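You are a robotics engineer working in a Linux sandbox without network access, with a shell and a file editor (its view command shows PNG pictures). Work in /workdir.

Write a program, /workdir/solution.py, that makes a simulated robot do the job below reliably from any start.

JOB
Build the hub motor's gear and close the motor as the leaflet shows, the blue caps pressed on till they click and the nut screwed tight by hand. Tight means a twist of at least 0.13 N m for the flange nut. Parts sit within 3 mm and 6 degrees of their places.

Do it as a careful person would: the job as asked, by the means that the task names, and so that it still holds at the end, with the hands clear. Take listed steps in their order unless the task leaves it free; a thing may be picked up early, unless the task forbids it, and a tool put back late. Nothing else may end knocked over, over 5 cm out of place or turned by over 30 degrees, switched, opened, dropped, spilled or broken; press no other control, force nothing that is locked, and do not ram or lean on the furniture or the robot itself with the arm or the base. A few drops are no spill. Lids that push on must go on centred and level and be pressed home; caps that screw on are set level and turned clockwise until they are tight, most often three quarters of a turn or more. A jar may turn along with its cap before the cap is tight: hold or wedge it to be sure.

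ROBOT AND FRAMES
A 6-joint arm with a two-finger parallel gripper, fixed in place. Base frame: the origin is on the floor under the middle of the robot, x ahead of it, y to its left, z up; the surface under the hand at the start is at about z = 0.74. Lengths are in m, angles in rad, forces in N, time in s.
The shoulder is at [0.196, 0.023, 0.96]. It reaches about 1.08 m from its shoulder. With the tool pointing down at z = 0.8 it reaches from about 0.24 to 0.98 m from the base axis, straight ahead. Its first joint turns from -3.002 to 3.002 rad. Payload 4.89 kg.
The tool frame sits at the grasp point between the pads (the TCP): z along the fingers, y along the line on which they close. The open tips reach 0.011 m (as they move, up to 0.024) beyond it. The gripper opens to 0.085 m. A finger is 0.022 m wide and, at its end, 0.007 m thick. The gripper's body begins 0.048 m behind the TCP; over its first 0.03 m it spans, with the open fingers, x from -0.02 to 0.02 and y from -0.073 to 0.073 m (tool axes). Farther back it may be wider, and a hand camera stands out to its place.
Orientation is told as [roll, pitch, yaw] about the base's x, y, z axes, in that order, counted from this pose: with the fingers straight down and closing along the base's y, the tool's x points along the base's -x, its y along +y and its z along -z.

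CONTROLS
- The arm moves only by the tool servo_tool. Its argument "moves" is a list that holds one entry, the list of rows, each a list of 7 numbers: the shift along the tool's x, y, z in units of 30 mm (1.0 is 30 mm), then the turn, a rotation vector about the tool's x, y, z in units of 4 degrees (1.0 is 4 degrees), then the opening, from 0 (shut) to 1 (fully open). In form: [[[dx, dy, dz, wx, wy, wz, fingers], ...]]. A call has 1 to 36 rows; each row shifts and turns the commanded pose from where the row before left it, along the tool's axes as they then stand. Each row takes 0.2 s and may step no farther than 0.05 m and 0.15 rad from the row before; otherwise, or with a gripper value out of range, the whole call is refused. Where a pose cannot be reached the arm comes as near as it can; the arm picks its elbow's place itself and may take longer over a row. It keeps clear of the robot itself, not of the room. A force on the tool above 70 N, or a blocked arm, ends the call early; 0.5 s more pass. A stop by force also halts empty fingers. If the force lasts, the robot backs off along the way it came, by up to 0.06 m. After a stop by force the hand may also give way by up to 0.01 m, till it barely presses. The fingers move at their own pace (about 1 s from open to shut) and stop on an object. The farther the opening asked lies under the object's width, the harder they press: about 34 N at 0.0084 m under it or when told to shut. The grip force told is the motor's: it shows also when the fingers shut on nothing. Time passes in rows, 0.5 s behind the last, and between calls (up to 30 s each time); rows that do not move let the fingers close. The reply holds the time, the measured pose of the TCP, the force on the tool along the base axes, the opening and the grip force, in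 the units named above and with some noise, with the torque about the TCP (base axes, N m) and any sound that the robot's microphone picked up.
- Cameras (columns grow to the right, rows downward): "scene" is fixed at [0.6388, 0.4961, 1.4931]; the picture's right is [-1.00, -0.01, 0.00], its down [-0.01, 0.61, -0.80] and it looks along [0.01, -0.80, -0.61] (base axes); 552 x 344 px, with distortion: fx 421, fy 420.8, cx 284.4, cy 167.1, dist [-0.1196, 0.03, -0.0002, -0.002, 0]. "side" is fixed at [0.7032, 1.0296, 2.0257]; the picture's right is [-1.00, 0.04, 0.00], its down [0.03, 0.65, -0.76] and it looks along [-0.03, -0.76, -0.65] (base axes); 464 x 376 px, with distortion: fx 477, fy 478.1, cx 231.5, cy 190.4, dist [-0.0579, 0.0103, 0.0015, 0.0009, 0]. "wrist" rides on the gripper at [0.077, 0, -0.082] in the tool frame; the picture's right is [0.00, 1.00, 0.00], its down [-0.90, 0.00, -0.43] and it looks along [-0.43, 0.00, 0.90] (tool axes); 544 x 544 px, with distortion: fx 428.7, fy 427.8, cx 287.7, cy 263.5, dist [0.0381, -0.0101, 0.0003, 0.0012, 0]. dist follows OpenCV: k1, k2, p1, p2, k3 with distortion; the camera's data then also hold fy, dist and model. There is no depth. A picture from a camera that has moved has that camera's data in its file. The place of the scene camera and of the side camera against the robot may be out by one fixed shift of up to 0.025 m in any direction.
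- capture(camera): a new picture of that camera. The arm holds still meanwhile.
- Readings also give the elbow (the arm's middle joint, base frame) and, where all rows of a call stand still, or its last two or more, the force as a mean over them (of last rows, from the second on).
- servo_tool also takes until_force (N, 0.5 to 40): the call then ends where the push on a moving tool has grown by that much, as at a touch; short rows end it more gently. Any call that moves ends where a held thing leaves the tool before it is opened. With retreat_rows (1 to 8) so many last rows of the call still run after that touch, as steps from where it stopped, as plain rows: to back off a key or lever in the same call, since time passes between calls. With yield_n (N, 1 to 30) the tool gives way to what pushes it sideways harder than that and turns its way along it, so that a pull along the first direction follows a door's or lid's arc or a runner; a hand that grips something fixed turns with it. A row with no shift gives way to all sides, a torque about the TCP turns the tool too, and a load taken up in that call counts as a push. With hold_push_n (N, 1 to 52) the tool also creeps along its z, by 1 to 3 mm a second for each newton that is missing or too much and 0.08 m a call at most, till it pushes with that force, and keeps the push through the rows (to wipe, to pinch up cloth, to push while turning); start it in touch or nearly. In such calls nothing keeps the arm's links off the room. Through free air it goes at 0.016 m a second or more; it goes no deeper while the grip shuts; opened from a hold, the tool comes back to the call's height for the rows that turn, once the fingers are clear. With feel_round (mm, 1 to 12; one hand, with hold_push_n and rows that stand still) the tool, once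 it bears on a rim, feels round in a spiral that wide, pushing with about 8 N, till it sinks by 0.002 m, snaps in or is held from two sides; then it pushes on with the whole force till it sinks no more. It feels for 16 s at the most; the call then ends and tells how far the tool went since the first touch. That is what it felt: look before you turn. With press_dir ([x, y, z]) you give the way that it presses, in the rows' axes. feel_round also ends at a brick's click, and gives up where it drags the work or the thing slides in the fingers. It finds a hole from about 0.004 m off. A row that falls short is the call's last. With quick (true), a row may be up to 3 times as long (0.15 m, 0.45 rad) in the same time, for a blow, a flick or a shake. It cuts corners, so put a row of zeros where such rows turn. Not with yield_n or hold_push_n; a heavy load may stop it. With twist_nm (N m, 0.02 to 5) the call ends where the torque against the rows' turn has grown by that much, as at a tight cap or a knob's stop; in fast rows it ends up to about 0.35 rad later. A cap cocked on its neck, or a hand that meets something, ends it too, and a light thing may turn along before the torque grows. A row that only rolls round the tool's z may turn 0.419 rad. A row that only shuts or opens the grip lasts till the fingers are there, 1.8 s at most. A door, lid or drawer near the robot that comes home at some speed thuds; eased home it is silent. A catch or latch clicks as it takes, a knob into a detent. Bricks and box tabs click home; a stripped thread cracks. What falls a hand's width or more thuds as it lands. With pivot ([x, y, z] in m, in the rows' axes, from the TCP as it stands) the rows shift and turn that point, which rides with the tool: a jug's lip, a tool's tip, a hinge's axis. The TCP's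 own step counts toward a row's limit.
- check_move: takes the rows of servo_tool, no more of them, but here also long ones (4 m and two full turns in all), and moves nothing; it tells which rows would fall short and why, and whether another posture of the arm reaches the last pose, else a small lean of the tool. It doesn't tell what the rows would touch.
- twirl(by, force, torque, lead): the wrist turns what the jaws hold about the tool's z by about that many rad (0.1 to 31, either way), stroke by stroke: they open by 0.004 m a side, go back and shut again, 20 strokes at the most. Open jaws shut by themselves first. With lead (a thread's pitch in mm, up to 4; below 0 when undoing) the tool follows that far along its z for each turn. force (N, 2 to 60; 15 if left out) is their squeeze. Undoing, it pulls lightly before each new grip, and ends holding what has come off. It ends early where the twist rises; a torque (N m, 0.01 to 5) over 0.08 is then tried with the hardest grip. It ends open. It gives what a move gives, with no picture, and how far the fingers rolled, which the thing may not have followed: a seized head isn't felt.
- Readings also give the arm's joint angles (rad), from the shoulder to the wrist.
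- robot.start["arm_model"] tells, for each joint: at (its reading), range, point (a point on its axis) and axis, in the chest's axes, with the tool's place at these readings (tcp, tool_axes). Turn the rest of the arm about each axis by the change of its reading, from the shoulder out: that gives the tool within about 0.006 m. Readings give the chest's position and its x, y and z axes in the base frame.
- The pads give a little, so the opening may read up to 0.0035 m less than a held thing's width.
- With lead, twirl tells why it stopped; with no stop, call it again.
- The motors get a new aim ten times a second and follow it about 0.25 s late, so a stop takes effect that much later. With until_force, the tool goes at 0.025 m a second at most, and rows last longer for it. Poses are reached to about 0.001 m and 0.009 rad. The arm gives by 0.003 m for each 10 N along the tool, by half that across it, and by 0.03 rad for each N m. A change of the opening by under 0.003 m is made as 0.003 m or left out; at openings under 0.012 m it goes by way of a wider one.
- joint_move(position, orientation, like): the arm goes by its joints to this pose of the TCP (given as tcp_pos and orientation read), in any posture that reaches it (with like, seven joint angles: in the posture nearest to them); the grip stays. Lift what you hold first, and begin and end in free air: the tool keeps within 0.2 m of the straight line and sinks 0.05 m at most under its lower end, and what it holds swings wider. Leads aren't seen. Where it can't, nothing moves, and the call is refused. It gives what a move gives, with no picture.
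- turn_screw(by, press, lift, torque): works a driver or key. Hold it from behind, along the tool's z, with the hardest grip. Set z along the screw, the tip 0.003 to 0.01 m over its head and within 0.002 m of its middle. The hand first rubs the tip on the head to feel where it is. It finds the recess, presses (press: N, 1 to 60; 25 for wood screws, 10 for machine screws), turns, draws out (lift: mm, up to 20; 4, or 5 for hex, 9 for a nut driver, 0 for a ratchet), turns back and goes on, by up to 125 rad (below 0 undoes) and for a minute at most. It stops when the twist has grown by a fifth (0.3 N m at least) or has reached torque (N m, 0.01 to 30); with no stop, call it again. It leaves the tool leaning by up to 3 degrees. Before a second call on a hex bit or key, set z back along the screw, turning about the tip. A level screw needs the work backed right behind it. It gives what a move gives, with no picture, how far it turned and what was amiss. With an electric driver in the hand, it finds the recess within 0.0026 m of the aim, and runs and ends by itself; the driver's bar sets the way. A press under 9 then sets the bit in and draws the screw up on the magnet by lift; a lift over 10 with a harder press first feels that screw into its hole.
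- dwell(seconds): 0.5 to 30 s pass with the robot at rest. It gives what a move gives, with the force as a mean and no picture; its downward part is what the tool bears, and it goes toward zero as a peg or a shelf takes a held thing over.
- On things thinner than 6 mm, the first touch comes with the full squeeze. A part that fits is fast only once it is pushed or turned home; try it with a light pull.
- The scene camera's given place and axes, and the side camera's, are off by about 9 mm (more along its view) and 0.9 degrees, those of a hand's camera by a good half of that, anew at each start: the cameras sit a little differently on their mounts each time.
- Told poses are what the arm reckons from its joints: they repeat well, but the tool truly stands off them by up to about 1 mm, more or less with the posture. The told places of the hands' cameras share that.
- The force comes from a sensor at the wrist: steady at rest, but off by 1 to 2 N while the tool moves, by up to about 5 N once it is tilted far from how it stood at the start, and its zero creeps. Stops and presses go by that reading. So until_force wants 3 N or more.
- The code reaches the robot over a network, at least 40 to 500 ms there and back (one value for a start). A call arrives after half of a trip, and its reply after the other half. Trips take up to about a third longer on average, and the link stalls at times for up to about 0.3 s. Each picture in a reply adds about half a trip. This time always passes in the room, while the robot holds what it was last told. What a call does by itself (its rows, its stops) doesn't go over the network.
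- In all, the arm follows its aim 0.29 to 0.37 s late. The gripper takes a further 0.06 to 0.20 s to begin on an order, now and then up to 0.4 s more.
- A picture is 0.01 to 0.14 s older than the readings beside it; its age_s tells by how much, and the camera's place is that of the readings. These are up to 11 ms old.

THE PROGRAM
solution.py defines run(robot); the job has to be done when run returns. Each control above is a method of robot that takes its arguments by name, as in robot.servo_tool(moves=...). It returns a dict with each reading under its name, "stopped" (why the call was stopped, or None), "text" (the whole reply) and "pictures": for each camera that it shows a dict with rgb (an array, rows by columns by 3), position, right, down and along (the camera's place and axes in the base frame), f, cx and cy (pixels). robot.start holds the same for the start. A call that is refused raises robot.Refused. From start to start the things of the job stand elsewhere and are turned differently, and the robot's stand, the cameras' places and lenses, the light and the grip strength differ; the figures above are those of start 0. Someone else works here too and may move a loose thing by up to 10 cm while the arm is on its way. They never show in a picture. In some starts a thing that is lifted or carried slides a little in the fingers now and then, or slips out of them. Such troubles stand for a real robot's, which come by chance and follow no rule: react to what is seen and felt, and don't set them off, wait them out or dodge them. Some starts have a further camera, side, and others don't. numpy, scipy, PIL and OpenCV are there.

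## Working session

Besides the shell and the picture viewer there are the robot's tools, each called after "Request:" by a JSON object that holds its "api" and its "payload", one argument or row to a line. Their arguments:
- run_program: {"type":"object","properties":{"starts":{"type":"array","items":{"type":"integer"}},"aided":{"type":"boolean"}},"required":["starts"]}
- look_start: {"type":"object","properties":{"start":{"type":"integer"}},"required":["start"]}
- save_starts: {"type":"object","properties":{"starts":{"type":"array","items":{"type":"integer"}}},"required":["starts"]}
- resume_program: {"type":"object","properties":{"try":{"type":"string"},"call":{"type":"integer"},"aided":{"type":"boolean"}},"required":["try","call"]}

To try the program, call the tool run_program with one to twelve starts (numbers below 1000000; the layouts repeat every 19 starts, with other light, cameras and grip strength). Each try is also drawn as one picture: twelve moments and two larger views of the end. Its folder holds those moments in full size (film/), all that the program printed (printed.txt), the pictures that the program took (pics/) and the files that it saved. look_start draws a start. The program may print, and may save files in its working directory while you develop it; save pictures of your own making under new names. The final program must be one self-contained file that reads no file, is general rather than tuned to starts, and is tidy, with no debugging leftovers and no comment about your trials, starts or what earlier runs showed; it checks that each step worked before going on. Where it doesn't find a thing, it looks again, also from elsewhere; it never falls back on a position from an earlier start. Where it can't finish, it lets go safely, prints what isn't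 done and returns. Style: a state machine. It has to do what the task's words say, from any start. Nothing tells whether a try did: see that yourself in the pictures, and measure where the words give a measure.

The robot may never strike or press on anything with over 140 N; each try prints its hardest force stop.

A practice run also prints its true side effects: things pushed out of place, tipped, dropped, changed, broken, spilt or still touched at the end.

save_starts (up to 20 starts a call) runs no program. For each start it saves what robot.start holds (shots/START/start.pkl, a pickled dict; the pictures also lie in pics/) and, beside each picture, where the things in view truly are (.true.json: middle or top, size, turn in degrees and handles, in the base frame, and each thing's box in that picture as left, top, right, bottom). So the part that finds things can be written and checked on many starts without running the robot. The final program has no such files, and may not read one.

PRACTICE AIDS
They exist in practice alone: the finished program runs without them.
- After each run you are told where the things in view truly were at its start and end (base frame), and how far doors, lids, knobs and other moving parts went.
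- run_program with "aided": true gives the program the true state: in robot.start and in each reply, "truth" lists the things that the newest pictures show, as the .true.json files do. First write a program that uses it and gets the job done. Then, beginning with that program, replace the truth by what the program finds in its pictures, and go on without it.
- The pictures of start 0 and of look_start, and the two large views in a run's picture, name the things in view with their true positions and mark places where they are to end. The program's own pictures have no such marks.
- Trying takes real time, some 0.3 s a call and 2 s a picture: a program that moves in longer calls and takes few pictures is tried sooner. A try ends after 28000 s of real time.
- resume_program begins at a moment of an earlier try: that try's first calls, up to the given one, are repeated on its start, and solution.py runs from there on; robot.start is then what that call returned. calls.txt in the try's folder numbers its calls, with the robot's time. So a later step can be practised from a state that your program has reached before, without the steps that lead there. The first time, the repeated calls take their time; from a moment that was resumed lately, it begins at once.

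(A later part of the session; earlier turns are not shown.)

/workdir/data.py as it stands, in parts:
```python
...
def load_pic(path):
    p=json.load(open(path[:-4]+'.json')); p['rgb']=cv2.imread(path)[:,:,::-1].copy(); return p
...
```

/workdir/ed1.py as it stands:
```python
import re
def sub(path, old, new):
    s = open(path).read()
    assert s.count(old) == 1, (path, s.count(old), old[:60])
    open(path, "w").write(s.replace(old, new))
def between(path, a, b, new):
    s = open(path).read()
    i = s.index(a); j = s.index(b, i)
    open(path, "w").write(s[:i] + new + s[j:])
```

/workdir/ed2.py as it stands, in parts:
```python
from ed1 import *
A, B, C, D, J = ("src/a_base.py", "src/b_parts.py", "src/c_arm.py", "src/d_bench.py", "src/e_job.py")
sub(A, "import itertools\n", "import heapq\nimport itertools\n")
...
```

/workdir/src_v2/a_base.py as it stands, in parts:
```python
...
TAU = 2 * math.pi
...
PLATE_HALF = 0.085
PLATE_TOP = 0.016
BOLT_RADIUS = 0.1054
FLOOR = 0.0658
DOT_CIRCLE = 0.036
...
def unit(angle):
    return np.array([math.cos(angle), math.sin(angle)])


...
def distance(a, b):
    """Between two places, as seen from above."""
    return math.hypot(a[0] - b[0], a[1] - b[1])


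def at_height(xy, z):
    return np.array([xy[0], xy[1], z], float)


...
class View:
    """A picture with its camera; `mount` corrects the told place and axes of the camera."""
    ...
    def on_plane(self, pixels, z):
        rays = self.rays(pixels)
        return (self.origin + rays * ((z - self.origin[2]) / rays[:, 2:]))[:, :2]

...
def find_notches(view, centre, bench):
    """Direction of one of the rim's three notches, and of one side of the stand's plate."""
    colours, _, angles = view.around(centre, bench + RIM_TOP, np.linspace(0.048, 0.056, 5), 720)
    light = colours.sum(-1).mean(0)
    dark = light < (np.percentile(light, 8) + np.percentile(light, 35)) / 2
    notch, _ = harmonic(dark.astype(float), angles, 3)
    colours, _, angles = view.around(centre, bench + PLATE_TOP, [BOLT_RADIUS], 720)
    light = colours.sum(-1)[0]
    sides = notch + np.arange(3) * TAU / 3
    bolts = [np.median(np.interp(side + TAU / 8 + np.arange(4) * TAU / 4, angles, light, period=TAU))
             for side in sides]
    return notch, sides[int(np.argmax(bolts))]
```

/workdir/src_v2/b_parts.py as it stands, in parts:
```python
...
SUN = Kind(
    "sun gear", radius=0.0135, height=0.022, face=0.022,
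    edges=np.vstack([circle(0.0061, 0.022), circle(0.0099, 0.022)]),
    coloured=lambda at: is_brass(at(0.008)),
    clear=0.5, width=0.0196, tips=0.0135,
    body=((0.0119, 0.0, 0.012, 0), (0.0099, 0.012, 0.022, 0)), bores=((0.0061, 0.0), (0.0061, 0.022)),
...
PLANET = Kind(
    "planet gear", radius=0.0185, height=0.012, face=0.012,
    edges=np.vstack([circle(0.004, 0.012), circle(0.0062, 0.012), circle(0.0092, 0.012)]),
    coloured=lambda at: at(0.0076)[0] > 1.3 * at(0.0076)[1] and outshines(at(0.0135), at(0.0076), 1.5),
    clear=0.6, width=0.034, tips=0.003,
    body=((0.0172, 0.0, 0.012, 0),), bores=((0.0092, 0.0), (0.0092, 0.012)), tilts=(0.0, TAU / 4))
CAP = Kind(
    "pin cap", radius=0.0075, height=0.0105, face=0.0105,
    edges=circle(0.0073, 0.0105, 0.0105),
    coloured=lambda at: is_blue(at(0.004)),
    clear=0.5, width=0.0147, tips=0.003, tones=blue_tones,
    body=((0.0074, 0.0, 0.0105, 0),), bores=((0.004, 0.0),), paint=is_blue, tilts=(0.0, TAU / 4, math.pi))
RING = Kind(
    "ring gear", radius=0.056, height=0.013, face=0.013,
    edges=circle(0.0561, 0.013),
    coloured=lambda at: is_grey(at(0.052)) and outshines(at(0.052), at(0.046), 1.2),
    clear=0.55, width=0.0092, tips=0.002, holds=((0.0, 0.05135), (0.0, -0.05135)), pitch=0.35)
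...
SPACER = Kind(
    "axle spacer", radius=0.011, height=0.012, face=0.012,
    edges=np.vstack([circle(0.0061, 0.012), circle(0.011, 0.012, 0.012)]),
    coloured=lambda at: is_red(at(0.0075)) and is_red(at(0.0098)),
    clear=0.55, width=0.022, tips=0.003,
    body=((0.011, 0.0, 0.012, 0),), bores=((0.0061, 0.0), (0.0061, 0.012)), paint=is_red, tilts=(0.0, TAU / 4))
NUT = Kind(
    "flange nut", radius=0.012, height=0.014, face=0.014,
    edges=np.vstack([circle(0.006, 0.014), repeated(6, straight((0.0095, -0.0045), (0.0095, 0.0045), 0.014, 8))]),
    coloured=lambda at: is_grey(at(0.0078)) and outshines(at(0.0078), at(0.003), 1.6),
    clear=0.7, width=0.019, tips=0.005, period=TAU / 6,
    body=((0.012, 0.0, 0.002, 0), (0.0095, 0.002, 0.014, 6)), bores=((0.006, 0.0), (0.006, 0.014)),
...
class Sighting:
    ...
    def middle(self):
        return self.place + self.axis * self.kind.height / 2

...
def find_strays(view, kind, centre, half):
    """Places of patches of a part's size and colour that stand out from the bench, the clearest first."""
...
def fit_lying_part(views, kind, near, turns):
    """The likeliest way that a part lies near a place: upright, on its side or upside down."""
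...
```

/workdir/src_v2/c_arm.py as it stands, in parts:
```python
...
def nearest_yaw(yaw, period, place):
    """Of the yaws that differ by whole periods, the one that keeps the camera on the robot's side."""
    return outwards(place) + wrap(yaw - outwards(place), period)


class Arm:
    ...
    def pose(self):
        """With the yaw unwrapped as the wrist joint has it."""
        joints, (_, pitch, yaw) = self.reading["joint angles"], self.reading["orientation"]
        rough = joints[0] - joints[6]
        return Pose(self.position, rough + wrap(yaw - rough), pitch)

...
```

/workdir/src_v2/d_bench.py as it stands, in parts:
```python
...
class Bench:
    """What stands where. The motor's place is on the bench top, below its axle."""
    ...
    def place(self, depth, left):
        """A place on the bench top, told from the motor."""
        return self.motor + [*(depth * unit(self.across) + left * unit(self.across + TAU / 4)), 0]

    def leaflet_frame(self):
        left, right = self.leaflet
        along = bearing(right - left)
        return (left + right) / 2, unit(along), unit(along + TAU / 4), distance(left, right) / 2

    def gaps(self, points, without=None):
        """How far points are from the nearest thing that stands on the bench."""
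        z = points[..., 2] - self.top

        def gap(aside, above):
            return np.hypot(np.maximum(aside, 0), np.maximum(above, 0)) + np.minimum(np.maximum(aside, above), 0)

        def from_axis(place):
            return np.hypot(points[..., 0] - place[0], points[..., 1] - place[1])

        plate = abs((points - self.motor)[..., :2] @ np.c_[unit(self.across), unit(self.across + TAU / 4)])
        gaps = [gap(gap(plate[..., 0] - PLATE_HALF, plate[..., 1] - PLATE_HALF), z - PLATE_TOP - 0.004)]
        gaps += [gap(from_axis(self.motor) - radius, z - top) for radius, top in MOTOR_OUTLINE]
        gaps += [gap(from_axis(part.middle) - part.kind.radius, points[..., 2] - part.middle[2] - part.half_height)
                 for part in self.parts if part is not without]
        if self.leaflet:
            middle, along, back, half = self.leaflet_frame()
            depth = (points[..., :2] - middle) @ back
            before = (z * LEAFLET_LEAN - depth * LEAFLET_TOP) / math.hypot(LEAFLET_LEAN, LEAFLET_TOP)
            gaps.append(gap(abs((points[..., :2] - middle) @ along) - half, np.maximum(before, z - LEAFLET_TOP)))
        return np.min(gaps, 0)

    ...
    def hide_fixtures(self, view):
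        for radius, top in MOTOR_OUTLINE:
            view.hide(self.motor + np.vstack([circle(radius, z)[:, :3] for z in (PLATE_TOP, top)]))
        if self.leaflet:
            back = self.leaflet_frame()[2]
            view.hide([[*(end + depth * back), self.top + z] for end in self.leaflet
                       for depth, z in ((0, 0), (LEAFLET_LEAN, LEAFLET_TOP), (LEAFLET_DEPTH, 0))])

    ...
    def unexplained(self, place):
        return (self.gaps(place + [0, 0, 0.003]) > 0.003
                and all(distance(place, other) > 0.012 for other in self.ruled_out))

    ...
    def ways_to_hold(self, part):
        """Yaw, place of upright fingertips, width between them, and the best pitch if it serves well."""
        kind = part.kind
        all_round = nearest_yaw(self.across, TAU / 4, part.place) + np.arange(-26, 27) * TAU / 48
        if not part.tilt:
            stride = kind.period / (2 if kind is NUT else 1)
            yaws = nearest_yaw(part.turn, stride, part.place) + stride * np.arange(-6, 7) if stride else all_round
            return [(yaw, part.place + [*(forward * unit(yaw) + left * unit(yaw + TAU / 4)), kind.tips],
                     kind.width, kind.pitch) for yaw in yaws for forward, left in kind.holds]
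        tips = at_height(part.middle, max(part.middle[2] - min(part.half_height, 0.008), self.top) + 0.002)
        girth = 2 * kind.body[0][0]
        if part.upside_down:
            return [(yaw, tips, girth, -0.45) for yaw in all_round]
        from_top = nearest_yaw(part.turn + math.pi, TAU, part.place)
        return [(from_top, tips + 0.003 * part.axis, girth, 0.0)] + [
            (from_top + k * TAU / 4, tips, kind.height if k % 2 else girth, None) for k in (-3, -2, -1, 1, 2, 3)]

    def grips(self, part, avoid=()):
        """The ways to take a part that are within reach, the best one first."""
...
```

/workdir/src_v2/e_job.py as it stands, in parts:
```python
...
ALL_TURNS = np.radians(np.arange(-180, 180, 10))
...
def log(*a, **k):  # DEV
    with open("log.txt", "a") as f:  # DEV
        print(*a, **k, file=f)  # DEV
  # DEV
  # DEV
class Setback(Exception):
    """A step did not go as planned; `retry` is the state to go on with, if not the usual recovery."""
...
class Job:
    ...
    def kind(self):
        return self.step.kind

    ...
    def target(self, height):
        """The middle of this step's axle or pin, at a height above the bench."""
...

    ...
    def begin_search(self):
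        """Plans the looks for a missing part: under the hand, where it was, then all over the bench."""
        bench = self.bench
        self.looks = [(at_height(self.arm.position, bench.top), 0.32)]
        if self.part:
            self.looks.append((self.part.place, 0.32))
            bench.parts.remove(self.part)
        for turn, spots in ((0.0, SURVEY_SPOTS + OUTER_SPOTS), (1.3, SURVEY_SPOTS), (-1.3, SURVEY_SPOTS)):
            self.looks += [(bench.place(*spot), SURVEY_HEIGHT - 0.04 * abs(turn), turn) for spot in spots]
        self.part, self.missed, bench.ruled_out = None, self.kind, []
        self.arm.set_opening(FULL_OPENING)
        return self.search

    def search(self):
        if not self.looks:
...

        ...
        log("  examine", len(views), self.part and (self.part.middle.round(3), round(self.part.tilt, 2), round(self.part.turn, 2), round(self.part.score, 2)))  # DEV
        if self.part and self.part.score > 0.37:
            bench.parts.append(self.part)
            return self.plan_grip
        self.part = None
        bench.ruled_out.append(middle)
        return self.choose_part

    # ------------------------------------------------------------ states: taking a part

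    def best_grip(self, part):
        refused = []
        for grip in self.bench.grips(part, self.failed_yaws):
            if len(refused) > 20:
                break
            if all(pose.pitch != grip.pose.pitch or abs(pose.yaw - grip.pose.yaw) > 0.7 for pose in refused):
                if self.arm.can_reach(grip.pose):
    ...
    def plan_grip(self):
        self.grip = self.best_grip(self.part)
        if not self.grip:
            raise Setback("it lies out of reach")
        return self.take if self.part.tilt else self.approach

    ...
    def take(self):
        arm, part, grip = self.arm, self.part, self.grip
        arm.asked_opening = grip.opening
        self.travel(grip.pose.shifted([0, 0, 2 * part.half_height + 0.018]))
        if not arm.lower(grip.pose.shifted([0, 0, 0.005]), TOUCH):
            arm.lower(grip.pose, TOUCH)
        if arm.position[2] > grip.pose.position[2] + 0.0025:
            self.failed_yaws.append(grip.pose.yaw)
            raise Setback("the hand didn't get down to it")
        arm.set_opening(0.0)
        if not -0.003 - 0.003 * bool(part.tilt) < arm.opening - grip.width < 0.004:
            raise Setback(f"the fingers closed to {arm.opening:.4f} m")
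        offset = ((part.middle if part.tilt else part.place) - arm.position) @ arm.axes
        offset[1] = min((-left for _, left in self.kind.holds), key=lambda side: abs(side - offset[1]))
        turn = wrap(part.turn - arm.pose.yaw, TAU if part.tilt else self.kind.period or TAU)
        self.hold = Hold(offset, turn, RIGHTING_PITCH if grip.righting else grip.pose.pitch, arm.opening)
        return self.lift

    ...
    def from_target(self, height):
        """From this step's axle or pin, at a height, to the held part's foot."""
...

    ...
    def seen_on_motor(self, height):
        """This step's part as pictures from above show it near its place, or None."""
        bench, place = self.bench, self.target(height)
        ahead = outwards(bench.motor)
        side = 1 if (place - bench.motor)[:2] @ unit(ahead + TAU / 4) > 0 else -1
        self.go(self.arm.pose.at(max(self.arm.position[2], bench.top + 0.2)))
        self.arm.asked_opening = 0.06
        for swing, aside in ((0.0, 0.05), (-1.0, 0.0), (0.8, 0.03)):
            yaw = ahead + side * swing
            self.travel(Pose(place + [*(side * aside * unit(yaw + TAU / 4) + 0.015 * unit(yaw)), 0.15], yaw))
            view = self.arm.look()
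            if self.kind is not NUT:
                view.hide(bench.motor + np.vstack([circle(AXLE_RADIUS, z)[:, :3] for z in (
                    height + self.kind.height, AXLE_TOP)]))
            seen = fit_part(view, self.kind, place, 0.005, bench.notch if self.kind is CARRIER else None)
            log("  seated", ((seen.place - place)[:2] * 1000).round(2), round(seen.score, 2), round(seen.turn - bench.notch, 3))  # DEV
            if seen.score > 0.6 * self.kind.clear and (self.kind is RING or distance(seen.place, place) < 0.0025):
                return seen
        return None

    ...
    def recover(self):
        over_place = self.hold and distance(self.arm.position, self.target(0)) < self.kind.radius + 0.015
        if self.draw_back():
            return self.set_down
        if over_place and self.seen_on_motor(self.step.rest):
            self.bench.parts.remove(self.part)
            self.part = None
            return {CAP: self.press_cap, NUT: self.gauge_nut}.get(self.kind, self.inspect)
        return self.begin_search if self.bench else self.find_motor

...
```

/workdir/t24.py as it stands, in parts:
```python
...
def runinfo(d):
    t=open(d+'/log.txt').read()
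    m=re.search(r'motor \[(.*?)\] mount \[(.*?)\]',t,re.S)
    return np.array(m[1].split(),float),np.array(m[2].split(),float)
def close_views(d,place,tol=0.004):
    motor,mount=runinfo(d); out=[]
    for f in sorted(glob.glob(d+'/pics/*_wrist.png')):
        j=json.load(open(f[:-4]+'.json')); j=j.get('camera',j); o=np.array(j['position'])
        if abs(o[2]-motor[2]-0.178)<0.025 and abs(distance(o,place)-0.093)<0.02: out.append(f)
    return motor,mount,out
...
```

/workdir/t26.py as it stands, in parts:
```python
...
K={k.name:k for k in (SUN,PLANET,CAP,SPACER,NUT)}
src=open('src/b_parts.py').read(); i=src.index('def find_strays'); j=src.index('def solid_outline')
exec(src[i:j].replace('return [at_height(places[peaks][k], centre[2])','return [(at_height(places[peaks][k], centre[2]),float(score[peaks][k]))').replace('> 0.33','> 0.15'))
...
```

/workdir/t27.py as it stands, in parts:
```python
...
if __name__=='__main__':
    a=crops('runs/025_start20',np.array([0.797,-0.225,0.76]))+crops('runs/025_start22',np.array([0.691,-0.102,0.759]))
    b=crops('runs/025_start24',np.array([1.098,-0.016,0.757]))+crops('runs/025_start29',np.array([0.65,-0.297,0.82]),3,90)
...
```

View /workdir/v/a.png

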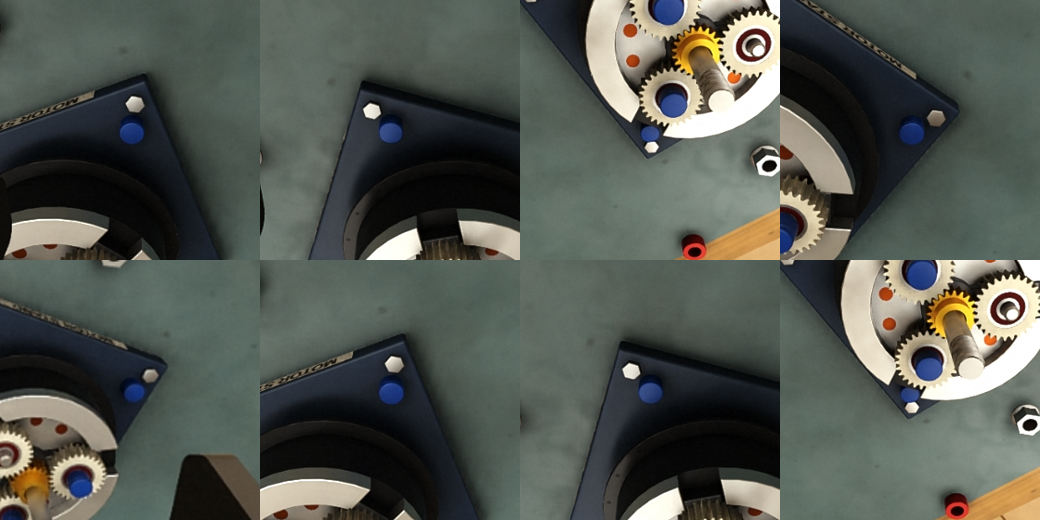

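```bash
cd /workdir && cat > ed30.py <<'E'
from ed1 import *
A,B,D,E='src/a_base.py','src/b_parts.py','src/d_bench.py','src/e_job.py'
sub(A,"PLATE_TOP = 0.016\nBOLT_RADIUS = 0.1054\n","PLATE_TOP = 0.014\nBOLT_CIRCLE = 0.1054\nBOLT_RADIUS = 0.006\nBOLT_TOP = 0.017\n")
sub(A,"bench + PLATE_TOP, [BOLT_RADIUS], 720)","bench + BOLT_TOP, [BOLT_CIRCLE], 720)")
sub(D,'''    def leaflet_frame(self):''','''    def on_plate(self, points):
        """How far points lie from the motor along the two sides of its plate."""
        return abs((points - self.motor)[..., :2] @ np.c_[unit(self.across), unit(self.across + TAU / 4)])

    def levels(self, place, within):
        """The heights of the bench and of the plate, if they show within this distance of a place."""
        beyond = self.on_plate(place).max() - PLATE_HALF
        return [self.top + z for z, shows in ((0.0, beyond > -within), (PLATE_TOP, beyond <= within)) if shows]

    def leaflet_frame(self):''')
between(D,"        plate = abs((points - self.motor)","        gaps += [gap(from_axis(self.motor)",'''        plate = self.on_plate(points)
        gaps = [gap(gap(plate[..., 0] - PLATE_HALF, plate[..., 1] - PLATE_HALF), z - PLATE_TOP),
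                gap(np.linalg.norm(plate - BOLT_CIRCLE * unit(TAU / 8), axis=-1) - BOLT_RADIUS, z - BOLT_TOP - 0.002)]
''')
sub(D,"return (self.gaps(place + [0, 0, 0.003]) > 0.003","return (self.gaps(at_height(place, self.levels(place, 0.0)[0] + 0.004)) > 0.003")
sub(D,"tips = at_height(part.middle, max(part.middle[2] - min(part.half_height, 0.008), self.top) + 0.002)","tips = part.middle + [0, 0, 0.002 - min(part.half_height, 0.008)]")
between(E,"        bench.parts.remove(self.part)\n        self.part = fit_lying_part","    # ------------------------------------------------------------ states: taking a part",'''        fits = [fit_lying_part(views, self.kind, at_height(middle, z), self.likely_turns)
                for z in bench.levels(middle, 0.015) if views]
        self.likely_turns = ALL_TURNS
        log("  examine", len(views), [(p.middle.round(3), round(p.tilt, 2), round(p.turn, 2), round(p.score, 2)) for p in fits])  # DEV
        seen = max(fits, key=lambda part: part.score, default=None)
        if not seen or seen.score < 0.37:
            return self.rule_out
        bench.parts.remove(self.part)
        bench.parts.append(seen)
        self.part = seen
        return self.plan_grip

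    def rule_out(self):
        self.bench.parts.remove(self.part)
        self.bench.ruled_out.append(self.part.middle)
        self.part = None
        return self.choose_part

''')
sub(E,'''raise Setback("it lies out of reach")''','''raise Setback("what was seen lies out of reach", self.rule_out)''')
sub(E,'''            if seen.score > 0.6 * self.kind.clear and (self.kind is RING or distance(seen.place, place) < 0.0025):
                return seen
''','''            centred = distance(seen.place, place) < 0.0025
            if (centred or self.kind is RING) and seen.score > (0.6 if centred else 0.85) * self.kind.clear:
                return seen
''')
sub(E,"over_place = self.hold and distance(self.arm.position, self.target(0)) < self.kind.radius + 0.015","over_place = self.hold and np.linalg.norm(self.from_target(0)[:2]) < 0.025")
E
python3 ed30.py && ./build.sh && python3 chk.py && cat > t30.py <<'E'
from t24 import *
import collections
cnt=collections.Counter(); n=0
for d in sorted(glob.glob('runs/024_start*'))+['runs/025_start22']:
    motor,mount=runinfo(d)
    t=open(d+'/log.txt').read()
    notch,side=np.radians(np.array(re.search(r'motor .*?\] \S+ \[(.*?)\]',t.replace('mount [','mount ('),re.S)[0].split('[')[-1][:-1].split(),float))
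    b=Bench(motor,nearest_yaw(side,TAU/4,motor),notch)
    for f in sorted(glob.glob(d+'/pics/*_wrist.png'))[:60]:
        v=View(load_pic(f),mount)
        if v.origin[2]<motor[2]+0.35: continue
        b.hide_fixtures(v)
        centre = at_height(v.on_plane([v.middle * [1, 0.8]], b.top)[0], b.top)
        half = min(0.65 * np.linalg.norm(v.origin - centre), 0.33)
        n+=1
        for k in (SUN,PLANET,CAP,SPACER,NUT):
            for p in find_strays(v,k,centre,half):
                if b.on_plate(p).max()<PLATE_HALF+0.003 and b.unexplained(p):
                    cnt[k.name]+=1; print(f[5:],k.name,b.on_plate(p)*1000)
print(n,cnt)
E
python3 t30.py | tail -40
```

```text
1561 solution.py
undefined set()
unused ['run'] []
self.? set()
long []
024_start77/pics/049_wrist.png flange nut [82.5 79.5]
024_start78/pics/035_wrist.png flange nut [83.74 78.37]
024_start78/pics/047_wrist.png flange nut [82.82 80.84]
024_start79/pics/049_wrist.png planet gear [69.8  84.64]
024_start81/pics/005_wrist.png flange nut [78.51 83.12]
024_start81/pics/049_wrist.png flange nut [83.14 79.65]
024_start83/pics/000_wrist.png planet gear [71.43 84.63]
024_start83/pics/046_wrist.png flange nut [82.83 80.01]
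024_start84/pics/005_wrist.png planet gear [71.94 83.66]
024_start84/pics/035_wrist.png flange nut [83.5  77.39]
024_start85/pics/000_wrist.png planet gear [83.97 80.53]
024_start85/pics/000_wrist.png planet gear [84.76 69.37]
024_start85/pics/000_wrist.png flange nut [84.67 81.24]
024_start85/pics/050_wrist.png planet gear [70.23 83.9 ]
024_start85/pics/050_wrist.png flange nut [82.51 81.87]
024_start86/pics/035_wrist.png flange nut [83.96 79.14]
024_start86/pics/049_wrist.png flange nut [82.83 80.17]
024_start87/pics/035_wrist.png flange nut [84.72 77.13]
024_start87/pics/048_wrist.png flange nut [82.42 80.93]
024_start88/pics/035_wrist.png flange nut [83.72 78.92]
024_start88/pics/046_wrist.png flange nut [82.82 80.85]
024_start88/pics/049_wrist.png flange nut [82.36 81.15]
025_start22/pics/048_wrist.png planet gear [83.54 77.79]
025_start22/pics/048_wrist.png planet gear [68.47 84.68]
025_start22/pics/048_wrist.png flange nut [83.55 80.61]
025_start22/pics/1000_wrist.png pin cap [54.69 68.05]
025_start22/pics/1014_wrist.png planet gear [70.66 83.19]
025_start22/pics/1014_wrist.png pin cap [55.36 74.94]
025_start22/pics/1014_wrist.png flange nut [83.48 81.24]
114 Counter({'flange nut': 18, 'planet gear': 9, 'pin cap': 2})
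```

```bash
cd /workdir && python3 - <<'E'
from ed1 import *
sub('src/d_bench.py',"self.levels(place, 0.0)[0]","self.levels(place, 0.008)[0]")
E
./build.sh dev_drop.py && python3 chk.py && python3 t30.py | tail -5; grep -n "drop" runs/025_start2[249]/log.txt | cut -c1-120; grep -c . runs/025_start22/calls.txt; head -3 runs/025_start22/calls.txt
```

```text
1606 solution.py
undefined set()
unused ['run'] []
self.? set()
long [1584]
025_start22/pics/1000_wrist.png pin cap [54.69 68.05]
025_start22/pics/1014_wrist.png pin cap [55.36 74.94]
114 Counter({'pin cap': 2})
runs/025_start22/log.txt:6:== drop planet carrier 0.294 0.198
runs/025_start22/log.txt:7:!! planet carrier: stopped on the way: dropped at 98.3 carry (0.294, np.float64(0.198)) [ 0.9
runs/025_start22/log.txt:16:== drop sun gear 0.129 0.209
runs/025_start22/log.txt:17:  ?? missed [117.  54.   0.] [ 0.841 -0.119  0.948] -0.13 [ 0.687 -0.191  0.948] -0.3 0.0 [-
runs/025_start22/log.txt:18:!! sun gear: stopped on the way: dropped at 173.7 carry (0.129, np.float64(0.209)) [ 0.804 -
runs/025_start22/log.txt:28:== drop planet gear 0.144 0.16
runs/025_start22/log.txt:29:!! planet gear 1: stopped on the way: dropped at 266.1 carry (0.144, np.float64(0.16)) [ 0.6
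runs/025_start22/log.txt:40:== drop planet gear 0.163 0.197
runs/025_start22/log.txt:41:  ?? missed [ 58. 120.  -1.] [0.823 0.11  0.937] 0.13 [ 0.694 -0.161  0.937] -1.82 0.0 [-0.2
runs/025_start22/log.txt:42:!! planet gear 2: stopped on the way: dropped at 383.6 carry (0.163, np.float64(0.197)) [ 0.
runs/025_start22/log.txt:59:== drop planet gear 0.109 0.197
runs/025_start22/log.txt:60:  ?? missed [90. 98. -0.] [ 0.798 -0.048  0.936] -0.13 [ 0.658 -0.199  0.937] 0.27 0.0 [-0.3
runs/025_start22/log.txt:61:!! planet gear 3: stopped on the way: dropped at 576.6 carry (0.109, np.float64(0.197)) [ 0.
runs/025_start22/log.txt:71:== drop pin cap 0.05 0.198
runs/025_start22/log.txt:72:  ?? missed [-15.  71.  -1.] [0.655 0.052 0.938] 0.13 [ 0.708 -0.212  0.938] -0.78 0.0 [-0.4
runs/025_start22/log.txt:73:!! pin cap 1: stopped on the way: dropped at 671.0 carry (0.05, np.float64(0.198)) [ 0.693 -
runs/025_start22/log.txt:85:== drop pin cap 0.174 0.199
runs/025_start22/log.txt:86:  ?? missed [ 72. 127.   0.] [0.803 0.031 0.939] 0.01 [ 0.694 -0.162  0.938] -1.82 0.0 [-0.2
runs/025_start22/log.txt:87:!! pin cap 2: stopped on the way: dropped at 798.9 carry (0.174, np.float64(0.199)) [ 0.766 
runs/025_start24/log.txt:16:== drop planet gear 0.054 0.198
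runs/025_start24/log.txt:17:  ?? missed [32. 25. -0.] [ 0.73  -0.143  0.938] -0.27 [ 0.602 -0.248  0.938] -0.77 0.0 [-0.
runs/025_start24/log.txt:18:!! planet gear 1: stopped on the way: dropped at 212.3 carry (0.054, np.float64(0.198)) [ 0.
runs/025_start29/log.txt:6:== drop planet carrier 0.123 0.198
runs/025_start29/log.txt:7:  ?? missed [103.   6.  -0.] [ 0.875 -0.304  0.938] -0.39 [ 0.67  -0.315  0.938] -0.77 0.0 [-
runs/025_start29/log.txt:8:!! planet carrier: stopped on the way: dropped at 112.5 carry (0.123, np.float64(0.198)) [ 0.
runs/025_start29/log.txt:22:== drop sun gear 0.099 0.208
runs/025_start29/log.txt:23:  ?? missed [-90. -42.  -1.] [ 0.496 -0.367  0.948] -0.65 [ 0.65  -0.296  0.948] -0.46 0.0 [
runs/025_start29/log.txt:24:!! sun gear: stopped on the way: dropped at 235.2 carry (0.099, np.float64(0.208)) [ 0.561 -
runs/025_start29/log.txt:62:== drop pin cap 0.072 0.198
runs/025_start29/log.txt:63:  ?? missed [-2. 91. -1.] [ 0.668 -0.15   0.94 ] 0.53 [ 0.672 -0.317  0.939] -0.77 0.0 [-0.5
runs/025_start29/log.txt:64:!! pin cap 1: stopped on the way: dropped at 686.6 carry (0.072, np.float64(0.198)) [ 0.67  
runs/025_start29/log.txt:83:== drop pin cap 0.221 0.188
runs/025_start29/log.txt:84:!! pin cap 2: stopped on the way: dropped at 937.6 carry (0.221, np.float64(0.188)) [ 0.708 
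runs/025_start29/log.txt:100:== drop pin cap 0.03 0.199
runs/025_start29/log.txt:101:  ?? missed [24. 38.  1.] [ 0.79  -0.042  0.938] 0.0 [ 0.622 -0.304  0.938] 0.28 0.0 [-0.63
runs/025_start29/log.txt:102:!! pin cap 3: stopped on the way: dropped at 1139.6 carry (0.03, np.float64(0.199)) [ 0.647
runs/025_start29/log.txt:125:== drop ring gear 0.066 0.199
runs/025_start29/log.txt:126:  ?? missed [-51. -73.  -0.] [ 0.599 -0.436  0.94 ] -0.65 [ 0.702 -0.288  0.939] -1.3 0.35 
runs/025_start29/log.txt:127:!! ring gear: stopped on the way: dropped at 1457.8 carry (0.066, np.float64(0.199)) [ 0.65
971
1 1.3 s servo_tool
2 2.8 s servo_tool
3 6.9 s servo_tool
```

Request:
{"api": "run_program", "payload": {
  "starts": [22,24,29,30,36],
  "aided": true
}}

```text
start 22: the program ran to its end; ended at 1460 s after 791 calls; force stops 0; side effects: hm spacer on the floor; hm ring was dropped, not set down; hm sun was dropped, not set down; hm cover was dropped, not set down; picture: runs/026_start22/film.png
truly, at the start (base frame, m): planet carrier middle [0.906, -0.046, 0.754], turned 62.0 degrees; sun gear middle [0.84, -0.119, 0.751], turned -11.0 degrees; planet gear middle [0.69, -0.048, 0.746], turned -132.0 degrees; planet gear middle [0.823, 0.111, 0.746], turned -101.0 degrees; planet gear middle [0.998, 0.093, 0.746], turned -147.0 degrees; ring gear middle [0.57, -0.286, 0.746], turned -120.0 degrees; motor cover middle [0.411, -0.476, 0.763], turned 42.0 degrees; axle spacer middle [0.623, 0.023, 0.746], turned 143.0 degrees; pin cap middle [0.654, 0.051, 0.745], turned 34.0 degrees; pin cap middle [0.803, 0.029, 0.745], turned -149.0 degrees; pin cap middle [0.761, 0.044, 0.745], turned -164.0 degrees; flange nut middle [0.585, -0.083, 0.747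], turned 89.0 degrees
truly, at the end (base frame, m): planet carrier middle [0.678, -0.193, 0.82], turned 105.0 degrees; sun gear middle [0.686, -0.191, 0.826], turned -30.0 degrees; planet gear middle [0.707, -0.212, 0.821], turned 151.0 degrees; planet gear middle [0.694, -0.162, 0.821], turned 84.0 degrees; planet gear middle [0.657, -0.199, 0.821], turned 159.0 degrees; ring gear middle [0.685, -0.191, 0.822], turned -104.0 degrees; motor cover middle [0.686, -0.191, 0.838], turned 79.0 degrees; axle spacer middle [0.577, 0.642, 0.006], turned -92.0 degrees; pin cap middle [0.694, -0.162, 0.833], turned -78.0 degrees; pin cap middle [0.657, -0.199, 0.833], turned 30.0 degrees; flange nut middle [0.585, -0.083, 0.747], turned 89.0 degrees; hub motor leaflet middle [0.927, -0.394, 0.873], turned -132.0 degrees
planet carrier: stopped on the way: dropped
sun gear: stopped on the way: dropped
planet gear 1: stopped on the way: dropped
planet gear 2: the fingers closed to 0.0000 m
planet gear 2: stopped on the way: dropped
planet gear 3: stopped on the way: dropped
planet gear 3: it slid in the fingers
pin cap 1: stopped on the way: dropped
pin cap 2: stopped on the way: dropped
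pin cap 3: it had tipped over and was turned
pin cap 3: stopped on the way: dropped
ring gear: stopped on the way: dropped
motor cover: stopped on the way: dropped
axle spacer: stopped on the way: dropped
axle spacer: what was seen lies out of reach
axle spacer: what was seen lies out of reach
axle spacer: what was seen lies out of reach
The axle spacer wasn't found.
Not done: axle spacer, flange nut

start 24: the program ran to its end; ended at 846 s after 407 calls; force stops 0; side effects: hm clip2 on the floor; picture: runs/026_start24/film.png
truly, at the start (base frame, m): planet carrier middle [0.846, -0.201, 0.754], turned 101.0 degrees; sun gear middle [0.622, -0.106, 0.751], turned 161.0 degrees; planet gear middle [0.729, -0.143, 0.746], turned 154.0 degrees; planet gear middle [0.716, 0.036, 0.746], turned -77.0 degrees; planet gear middle [0.871, 0.052, 0.746], turned -52.0 degrees; ring gear middle [0.4, -0.333, 0.746], turned -38.0 degrees; motor cover middle [0.355, -0.526, 0.763], turned 136.0 degrees; axle spacer middle [0.483, -0.133, 0.746], turned -52.0 degrees; pin cap middle [0.545, -0.129, 0.745], turned 154.0 degrees; pin cap middle [0.556, 0.041, 0.745], turned -174.0 degrees; pin cap middle [0.744, 0.091, 0.745], turned 120.0 degrees; flange nut middle [0.238, -0.376, 0.747], turned -174.0 degrees; hub motor leaflet middle [0.711, -0.497, 0.873], turned -140.0 degrees
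truly, at the end (base frame, m): planet carrier middle [0.572, -0.228, 0.82], turned 105.0 degrees; sun gear middle [0.58, -0.226, 0.826], turned -102.0 degrees; planet gear middle [0.601, -0.247, 0.821], turned 104.0 degrees; planet gear middle [0.588, -0.197, 0.821], turned 176.0 degrees; planet gear middle [0.552, -0.233, 0.821], turned -47.0 degrees; ring gear middle [0.4, -0.333, 0.746], turned -38.0 degrees; motor cover middle [0.355, -0.526, 0.763], turned 136.0 degrees; axle spacer middle [0.483, -0.133, 0.746], turned -52.0 degrees; pin cap middle [0.588, -0.197, 0.833], turned 55.0 degrees; pin cap middle [0.716, 0.778, 0.008], turned 59.0 degrees; pin cap middle [0.601, -0.247, 0.833], turned 65.0 degrees; flange nut middle [0.238, -0.376, 0.747], turned -174.0 degrees; hub motor leaflet middle [0.711, -0.497, 0.873], turned -140.0 degrees
planet gear 1: stopped on the way: dropped
pin cap 1: stopped on the way: dropped
pin cap 3: what was seen lies out of reach
pin cap 3: what was seen lies out of reach
The pin cap wasn't found.
Not done: pin cap 3, ring gear, motor cover, axle spacer, flange nut

start 29: the program ran to its end; ended at 1280 s after 562 calls; force stops 0; side effects: none; picture: runs/026_start29/film.png
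truly, at the start (base frame, m): planet carrier middle [0.863, -0.306, 0.754], turned 127.0 degrees; sun gear middle [0.593, -0.207, 0.751], turned -99.0 degrees; planet gear middle [0.793, -0.119, 0.746], turned -152.0 degrees; planet gear middle [0.824, 0.052, 0.746], turned -30.0 degrees; planet gear middle [0.978, -0.149, 0.746], turned -128.0 degrees; ring gear middle [0.56, -0.473, 0.746], turned -150.0 degrees; motor cover middle [0.339, -0.587, 0.763], turned 32.0 degrees; axle spacer middle [0.75, -0.347, 0.746], turned -75.0 degrees; pin cap middle [0.668, -0.151, 0.745], turned -118.0 degrees; pin cap middle [0.79, -0.042, 0.745], turned -96.0 degrees; pin cap middle [0.708, -0.083, 0.745], turned 106.0 degrees; flange nut middle [0.322, -0.355, 0.747], turned 43.0 degrees
truly, at the end (base frame, m): planet carrier middle [0.643, -0.298, 0.82], turned 105.0 degrees; sun gear middle [0.651, -0.296, 0.826], turned -89.0 degrees; planet gear middle [0.672, -0.318, 0.821], turned 173.0 degrees; planet gear middle [0.623, -0.304, 0.821], turned -14.0 degrees; planet gear middle [0.658, -0.267, 0.821], turned 138.0 degrees; ring gear middle [0.56, -0.473, 0.746], turned -150.0 degrees; motor cover middle [0.339, -0.587, 0.763], turned 32.0 degrees; axle spacer middle [0.75, -0.347, 0.746], turned -75.0 degrees; pin cap middle [0.672, -0.185, 0.748], turned -89.0 degrees; pin cap middle [0.79, -0.042, 0.745], turned -96.0 degrees; pin cap middle [0.708, -0.083, 0.745], turned 106.0 degrees; flange nut middle [0.322, -0.355, 0.747], turned 43.0 degrees; hub motor leaflet middle [0.937, -0.488, 0.873], turned -139.0 degrees
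planet carrier: stopped on the way: stopped in row 7: the held thing left the tool; the commanded pose is now the measured one
sun gear: stopped on the way: dropped
planet gear 1: stopped on the way: dropped
pin cap 1: stopped on the way: dropped
pin cap 1: the hand didn't get down to it
pin cap 1: the hand didn't get down to it
pin cap 1: the hand didn't get down to it
pin cap 1: the hand didn't get down to it
pin cap 1: the hand didn't get down to it
pin cap 1: the hand didn't get down to it
pin cap 1: the hand didn't get down to it
pin cap 1: the hand didn't get down to it
pin cap 1: the hand didn't get down to it
pin cap 1: the hand didn't get down to it
pin cap 1: the hand didn't get down to it
pin cap 1: the hand didn't get down to it
Not done: pin cap 1, pin cap 2, pin cap 3, ring gear, motor cover, axle spacer, flange nut

start 30: the program ran to its end; ended at 1300 s after 689 calls; force stops 0; side effects: hm clip3 on the floor; picture: runs/026_start30/film.png
truly, at the start (base frame, m): planet carrier middle [0.708, -0.051, 0.754], turned -47.0 degrees; sun gear middle [0.633, -0.094, 0.751], turned -157.0 degrees; planet gear middle [0.869, -0.086, 0.746], turned -151.0 degrees; planet gear middle [0.794, 0.003, 0.746], turned 165.0 degrees; planet gear middle [0.989, -0.136, 0.746], turned -132.0 degrees; ring gear middle [0.508, -0.441, 0.746], turned -26.0 degrees; motor cover middle [0.291, -0.475, 0.763], turned 105.0 degrees; axle spacer middle [0.685, -0.168, 0.746], turned 14.0 degrees; pin cap middle [0.587, -0.199, 0.745], turned -30.0 degrees; pin cap middle [0.662, 0.027, 0.745], turned -83.0 degrees; pin cap middle [0.769, 0.071, 0.745], turned 48.0 degrees; flange nut middle [0.455, -0.306, 0.747], turned 157.0 degrees
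truly, at the end (base frame, m): planet carrier middle [0.656, -0.302, 0.82], turned -134.0 degrees; sun gear middle [0.651, -0.296, 0.826], turned -161.0 degrees; planet gear middle [0.672, -0.318, 0.821], turned 162.0 degrees; planet gear middle [0.658, -0.267, 0.821], turned -124.0 degrees; planet gear middle [0.621, -0.304, 0.821], turned 174.0 degrees; ring gear middle [0.508, -0.441, 0.746], turned -26.0 degrees; motor cover middle [0.291, -0.475, 0.763], turned 105.0 degrees; axle spacer middle [0.685, -0.167, 0.746], turned 14.0 degrees; pin cap middle [0.672, -0.317, 0.833], turned -177.0 degrees; pin cap middle [0.658, -0.267, 0.833], turned 173.0 degrees; flange nut middle [0.455, -0.306, 0.747], turned 157.0 degrees; hub motor leaflet middle [0.864, -0.506, 0.873], turned -147.0 degrees
planet carrier: stopped on the way: dropped
planet carrier: it isn't where it was seen
planet carrier: it isn't where it was seen
planet carrier: it isn't where it was seen
planet carrier: it isn't where it was seen
planet carrier: it slid in the fingers
sun gear: stopped on the way: dropped
planet gear 1: stopped on the way: dropped
planet gear 2: stopped on the way: dropped
planet gear 3: stopped on the way: dropped
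pin cap 1: stopped on the way: dropped
pin cap 1: it had tipped over and was turned
pin cap 1: it had tipped over and was turned
pin cap 3: stopped on the way: dropped
The pin cap wasn't found.
Not done: pin cap 3, ring gear, motor cover, axle spacer, flange nut

start 36: the program ran to its end; ended at 1628 s after 767 calls; force stops 0; side effects: none; picture: runs/026_start36/film.png
truly, at the start (base frame, m): planet carrier middle [0.91, -0.126, 0.754], turned 161.0 degrees; sun gear middle [0.669, -0.014, 0.751], turned 136.0 degrees; planet gear middle [0.812, 0.072, 0.746], turned -115.0 degrees; planet gear middle [0.979, 0.114, 0.746], turned 8.0 degrees; planet gear middle [1.007, -0.035, 0.746], turned 60.0 degrees; ring gear middle [0.563, -0.441, 0.746], turned 43.0 degrees; motor cover middle [0.358, -0.358, 0.763], turned -76.0 degrees; axle spacer middle [0.538, -0.316, 0.746], turned -161.0 degrees; pin cap middle [0.727, -0.073, 0.745], turned 180.0 degrees; pin cap middle [0.775, -0.054, 0.745], turned 32.0 degrees; pin cap middle [0.761, 0.118, 0.745], turned -131.0 degrees; flange nut middle [0.568, -0.113, 0.747], turned 134.0 degrees
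truly, at the end (base frame, m): planet carrier middle [0.678, -0.193, 0.82], turned 105.0 degrees; sun gear middle [0.686, -0.191, 0.826], turned 120.0 degrees; planet gear middle [0.707, -0.212, 0.821], turned 143.0 degrees; planet gear middle [0.657, -0.199, 0.821], turned 14.0 degrees; planet gear middle [0.693, -0.162, 0.821], turned -44.0 degrees; ring gear middle [0.687, -0.191, 0.822], turned 71.0 degrees; motor cover middle [0.686, -0.191, 0.838], turned -41.0 degrees; axle spacer middle [0.685, -0.191, 0.866], turned -148.0 degrees; pin cap middle [0.657, -0.199, 0.833], turned 15.0 degrees; pin cap middle [0.707, -0.212, 0.833], turned -5.0 degrees; flange nut middle [0.686, -0.191, 0.879], turned 11.0 degrees; hub motor leaflet middle [0.88, -0.439, 0.873], turned -134.0 degrees
planet carrier: stopped on the way: dropped
planet gear 1: stopped on the way: dropped
planet gear 3: stopped on the way: dropped
pin cap 1: stopped on the way: dropped
pin cap 2: stopped on the way: dropped
pin cap 3: it had tipped over and was turned
pin cap 3: it had tipped over and was turned
pin cap 3: it had tipped over and was turned
pin cap 3: it had tipped over and was turned
ring gear: it lies off centre
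flange nut: stopped on the way: dropped
flange nut: it had tipped over and was turned
flange nut: it had tipped over and was turned
The gear is built and the motor is closed.
```

```bash
cd /workdir && grep -H 'left the tool\|no longer in\|slid in' runs/0{1,20,21,22,23,24}*_start*/log.txt | grep '!!' | sed 's/np.float64//g; s/; the commanded pose is now the measured one//; s/stopped on the way: //; s/runs.//; s/.log.txt//' | cut -c1-170; ls -d runs/0{16,17,18,24}* | wc -l; grep -A8 'drop pin cap' runs/026_start29/log.txt | sed 's/np.float64//g; s/array//g' | cut -c1-200 | head -40; grep 'examine\|!!' runs/026_start29/log.txt | sed 's/np.float64//g; s/array//g' | cut -c1-200 | tail -8
```

```text
018_start65:!! planet gear 2: stopped in row 7: the held thing left the tool at 272.6 carry (0.305, (0.197)) [ 0.898 -0.042  0.938]
018_start65:!! planet gear 3: stopped in row 4: the held thing left the tool at 345.9 carry (0.36, (0.149)) [0.8  0.08 0.89]
018_start67:!! ring gear: it slid in the fingers at 455.6 carry (0.053, (0.2)) [ 0.703 -0.29   0.94 ]
018_start67:!! ring gear: it slid in the fingers at 488.5 carry (0.053, (0.2)) [ 0.703 -0.291  0.94 ]
018_start71:!! ring gear: it slid in the fingers at 510.9 carry (0.052, (0.199)) [ 0.573 -0.208  0.939]
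018_start73:!! planet carrier: stopped in row 6: the held thing left the tool at 85.9 carry (0.435, (0.19)) [0.869 0.062 0.929]
018_start73:!! planet gear 2: it slid in the fingers at 231.4 carry (0.03, (0.197)) [ 0.694 -0.304  0.937]
018_start73:!! axle spacer: it slid in the fingers at 595.6 carry (0.001, (0.198)) [ 0.687 -0.333  0.937]
018_start75:!! ring gear: it slid in the fingers at 545.7 carry (0.052, (0.2)) [ 0.572 -0.349  0.939]
018_start75:!! ring gear: it slid in the fingers at 580.6 carry (0.052, (0.198)) [ 0.631 -0.292  0.938]
018_start75:!! ring gear: it slid in the fingers at 616.7 carry (0.052, (0.2)) [ 0.631 -0.291  0.939]
018_start75:!! ring gear: it slid in the fingers at 653.3 carry (0.053, (0.201)) [ 0.631 -0.291  0.94 ]
018_start75:!! ring gear: it slid in the fingers at 690.0 carry (0.052, (0.201)) [ 0.631 -0.292  0.94 ]
018_start75:!! ring gear: it slid in the fingers at 726.7 carry (0.052, (0.2)) [ 0.631 -0.291  0.939]
018_start75:!! ring gear: it slid in the fingers at 763.1 carry (0.052, (0.199)) [ 0.63  -0.291  0.938]
018_start76:!! sun gear: stopped in row 4: the held thing left the tool at 144.6 carry (0.072, (0.21)) [ 0.725 -0.272  0.95 ]
023_start2:!! planet carrier: stopped in row 7: the held thing left the tool at 137.2 lift (0.184, (0.067)) [ 0.678 -0.135  0.807]
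023_start2:!! planet gear 1: stopped in row 6: the held thing left the tool at 514.2 lift (0.267, (0.066)) [ 0.77  -0.118  0.806]
023_start2:!! motor cover: stopped in row 10: the held thing left the tool at 1282.2 carry (0.079, (0.227)) [ 0.491 -0.319  0.966]
024_start85:!! axle spacer: stopped in row 8: the held thing left the tool at 665.5 carry (0.265, (0.198)) [ 0.5   -0.327  0.938]
35
== drop pin cap 0.071 0.198
  ?? missed [-3. 90. -0.] [ 0.668 -0.151  0.938] 0.52 [ 0.672 -0.317  0.938] -0.78 0.0 [-0.565, 0.44, 0.0, 1.564, 2.004, 1.567, -0.499] dropped clock: 576.2 tcp_pos: [0.6696, -0.2276, 0.9379] orientat
!! pin cap 1: stopped on the way: dropped at 576.2 carry (0.071, (0.198)) [ 0.67  -0.228  0.938]
  search 3 [([0.707, -0.082], 0.92), ([0.673, -0.184], 0.7)]
  examine 3 [(([ 0.672, -0.184,  0.747]), 1.57, (0.0), (0.76)), (([ 0.664, -0.182,  0.761]), 1.57, (0.17), (0.31))]
!! pin cap 1: the hand didn't get down to it at 632.2 take (0.118, (0.033)) [ 0.687 -0.184  0.773]
  search 3 [([0.789, -0.04], 0.92), ([0.707, -0.082], 0.92)]
  examine 3 [(([ 0.672, -0.184,  0.747]), 1.57, (0.0), (0.76)), (([ 0.664, -0.182,  0.761]), 1.57, (0.17), (0.29))]
!! pin cap 1: the hand didn't get down to it at 685.9 take (0.121, (0.038)) [ 0.672 -0.177  0.778]
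  examine 3 [(([ 0.672, -0.184,  0.747]), 1.57, (0.0), (0.76)), (([ 0.664, -0.182,  0.761]), 1.57, (0.17), (0.3))]
!! pin cap 1: the hand didn't get down to it at 1082.5 take (0.121, (0.038)) [ 0.672 -0.177  0.778]
  examine 3 [(([ 0.673, -0.184,  0.747]), 1.57, (0.0), (0.75)), (([ 0.662, -0.181,  0.761]), 1.57, (-2.79), (0.29))]
!! pin cap 1: the hand didn't get down to it at 1141.0 take (0.124, (0.037)) [ 0.673 -0.173  0.777]
  examine 3 [(([ 0.672, -0.184,  0.747]), 1.57, (0.0), (0.75)), (([ 0.664, -0.182,  0.761]), 1.57, (0.17), (0.31))]
!! pin cap 1: the hand didn't get down to it at 1197.5 take (0.115, (0.038)) [ 0.679 -0.184  0.778]
  examine 3 [(([ 0.672, -0.184,  0.747]), 1.57, (0.0), (0.76)), (([ 0.662, -0.18 ,  0.761]), 1.57, (-2.79), (0.3))]
!! pin cap 1: the hand didn't get down to it at 1255.4 take (0.117, (0.034)) [ 0.687 -0.184  0.773]grep: runs/020*_start*/log.txt: No such file or directory
```

```bash
cd /workdir && python3 - <<'E'
from ed1 import *
D,E='src/d_bench.py','src/e_job.py'
sub(D,'''        return [(from_top, tips + 0.003 * part.axis, girth, 0.0)] + [
            (from_top + k * TAU / 4, tips, kind.height if k % 2 else girth, None) for k in (-3, -2, -1, 1, 2, 3)]
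''','''        square = from_top + np.array([-3, -2, -1, 1, 2, 3]) * TAU / 4
        along_plate = all_round[2::12] if len(self.levels(part.middle, 0.04)) > 1 else []
        return [(from_top, tips + 0.003 * part.axis, girth, 0.0)] + [
            (yaw, tips, abs(unit(yaw - from_top)) @ [girth, kind.height], None) for yaw in (*square, *along_plate)]
''')
sub(E,"if not -0.003 - 0.003 * bool(part.tilt) < arm.opening - grip.width < 0.004:","if not (0.006 if part.tilt else grip.width - 0.003) < arm.opening < grip.width + 0.004:")
E
./build.sh dev_drop.py && python3 chk.py && cat > t31.py <<'E'
from t24 import *
d='runs/026_start29'
motor,mount=runinfo(d); t=open(d+'/log.txt').read(); print(t[:300])
notch,side=np.radians(np.array(t.split('\n')[0].split('[')[-1][:-1].split(),float))
b=Bench(motor,nearest_yaw(side,TAU/4,motor),notch)
p=Sighting(CAP,np.zeros(3),0.0,0.7,TAU/4); p.place=np.array([0.672,-0.184,0.747])-p.axis*CAP.height/2
print(b.on_plate(p.middle)*1000)
for g in itertools.islice(b.grips(p),8): print(g.pose.position*1000,round(g.pose.yaw,2),g.pose.pitch,round(g.room*1000,1),round(g.width,4),g.righting)
E
python3 t31.py
```

```text
1608 solution.py
undefined set()
unused ['run'] []
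self.? set()
long [1586]
motor [ 0.6509 -0.2957  0.7396] mount [-0.0047 -0.0029 -0.01   -0.001  -0.0095  0.0017] 0.18 [-44.7 -44.7]
leaflet (array([ 1.03399301, -0.27512428]), array([ 0.72165215, -0.55693841]))
parts 12
planet carrier hover [-0.8 -2.6  0. ] 0.61 room 0.045 True -0.39 0.0
  grip [27.6 -0.  27. ] [-0.5  0.7 -
[63.57 94.24]
[ 676.92 -179.02  766.07] -2.35 0.0 5.0 0.0179 False
[ 679.5  -176.43  767.44] -2.35 -0.15 5.4 0.0179 False
[ 676.92 -179.02  766.07] -2.35 0.0 5.1 0.0179 False
[ 679.5  -176.43  767.44] -2.35 -0.15 5.4 0.0179 False
[ 677.39 -178.56  767.44] -2.35 -0.15 2.4 0.0179 False
[ 674.81 -181.16  766.07] -2.35 0.0 2.0 0.0179 False
[ 677.39 -178.56  767.44] -2.35 -0.15 2.4 0.0179 False
[ 674.81 -181.16  766.07] -2.35 0.0 2.1 0.0179 False
```

```bash
cd /workdir && ls dev_*; awk '$2>575 && $2<600' runs/026_start29/calls.txt; head -2 runs/026_start29/log.txt; grep -n 'pin cap 3: the hand' runs/025_start22/log.txt | head -1 | cut -c1-100; awk '$2>860 && $2<1000' runs/025_start22/calls.txt | grep -c capture; grep -n '!!\|drop' runs/025_start22/log.txt | sed -n '14,20p' | cut -c1-110; head -2 runs/025_start22/log.txt; grep -m1 seated runs/025_start22/log.txt runs/026_start29/log.txt
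```

```text
dev_collect.py
dev_drop.py
dev_home.py
dev_reach.py
dev_tip.py
dev_tip2.py
287 576.2 s servo_tool
288 577.5 s servo_tool
289 579.5 s servo_tool
290 582.0 s servo_tool
291 584.6 s servo_tool
292 587.0 s servo_tool
293 588.5 s servo_tool
294 588.8 s capture
295 591.9 s servo_tool
296 594.2 s servo_tool
297 594.5 s capture
298 599.6 s servo_tool
motor [ 0.6509 -0.2957  0.7396] mount [-0.0047 -0.0029 -0.01   -0.001  -0.0095  0.0017] 0.18 [-44.7 -44.7]
leaflet (array([ 1.03399301, -0.27512428]), array([ 0.72165215, -0.55693841]))
107:!! pin cap 3: the hand didn't get down to it at 1076.2 take (0.114, np.float64(0.037)) [ 0.686 -
11
61:!! planet gear 3: stopped on the way: dropped at 576.6 carry (0.109, np.float64(0.197)) [ 0.749 -0.101  0.9
71:== drop pin cap 0.05 0.198
72:  ?? missed [-15.  71.  -1.] [0.655 0.052 0.938] 0.13 [ 0.708 -0.212  0.938] -0.78 0.0 [-0.428, 0.433, 0.0,
73:!! pin cap 1: stopped on the way: dropped at 671.0 carry (0.05, np.float64(0.198)) [ 0.693 -0.141  0.937]
85:== drop pin cap 0.174 0.199
86:  ?? missed [ 72. 127.   0.] [0.803 0.031 0.939] 0.01 [ 0.694 -0.162  0.938] -1.82 0.0 [-0.237, 0.564, 0.0,
87:!! pin cap 2: stopped on the way: dropped at 798.9 carry (0.174, np.float64(0.199)) [ 0.766 -0.035  0.939]
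motor [ 0.6867 -0.1905  0.7396] mount [-0.0046  0.0003  0.0053 -0.0045  0.0008 -0.0016] 0.11 [-44.8 -44.8]
leaflet (array([ 0.99779749, -0.17546766]), array([ 0.72009903, -0.49163148]))
runs/025_start22/log.txt:  seated [-0.14 -0.42] 0.63 0.007
runs/026_start29/log.txt:  seated [-0.28  0.  ] 0.6 0.004
```

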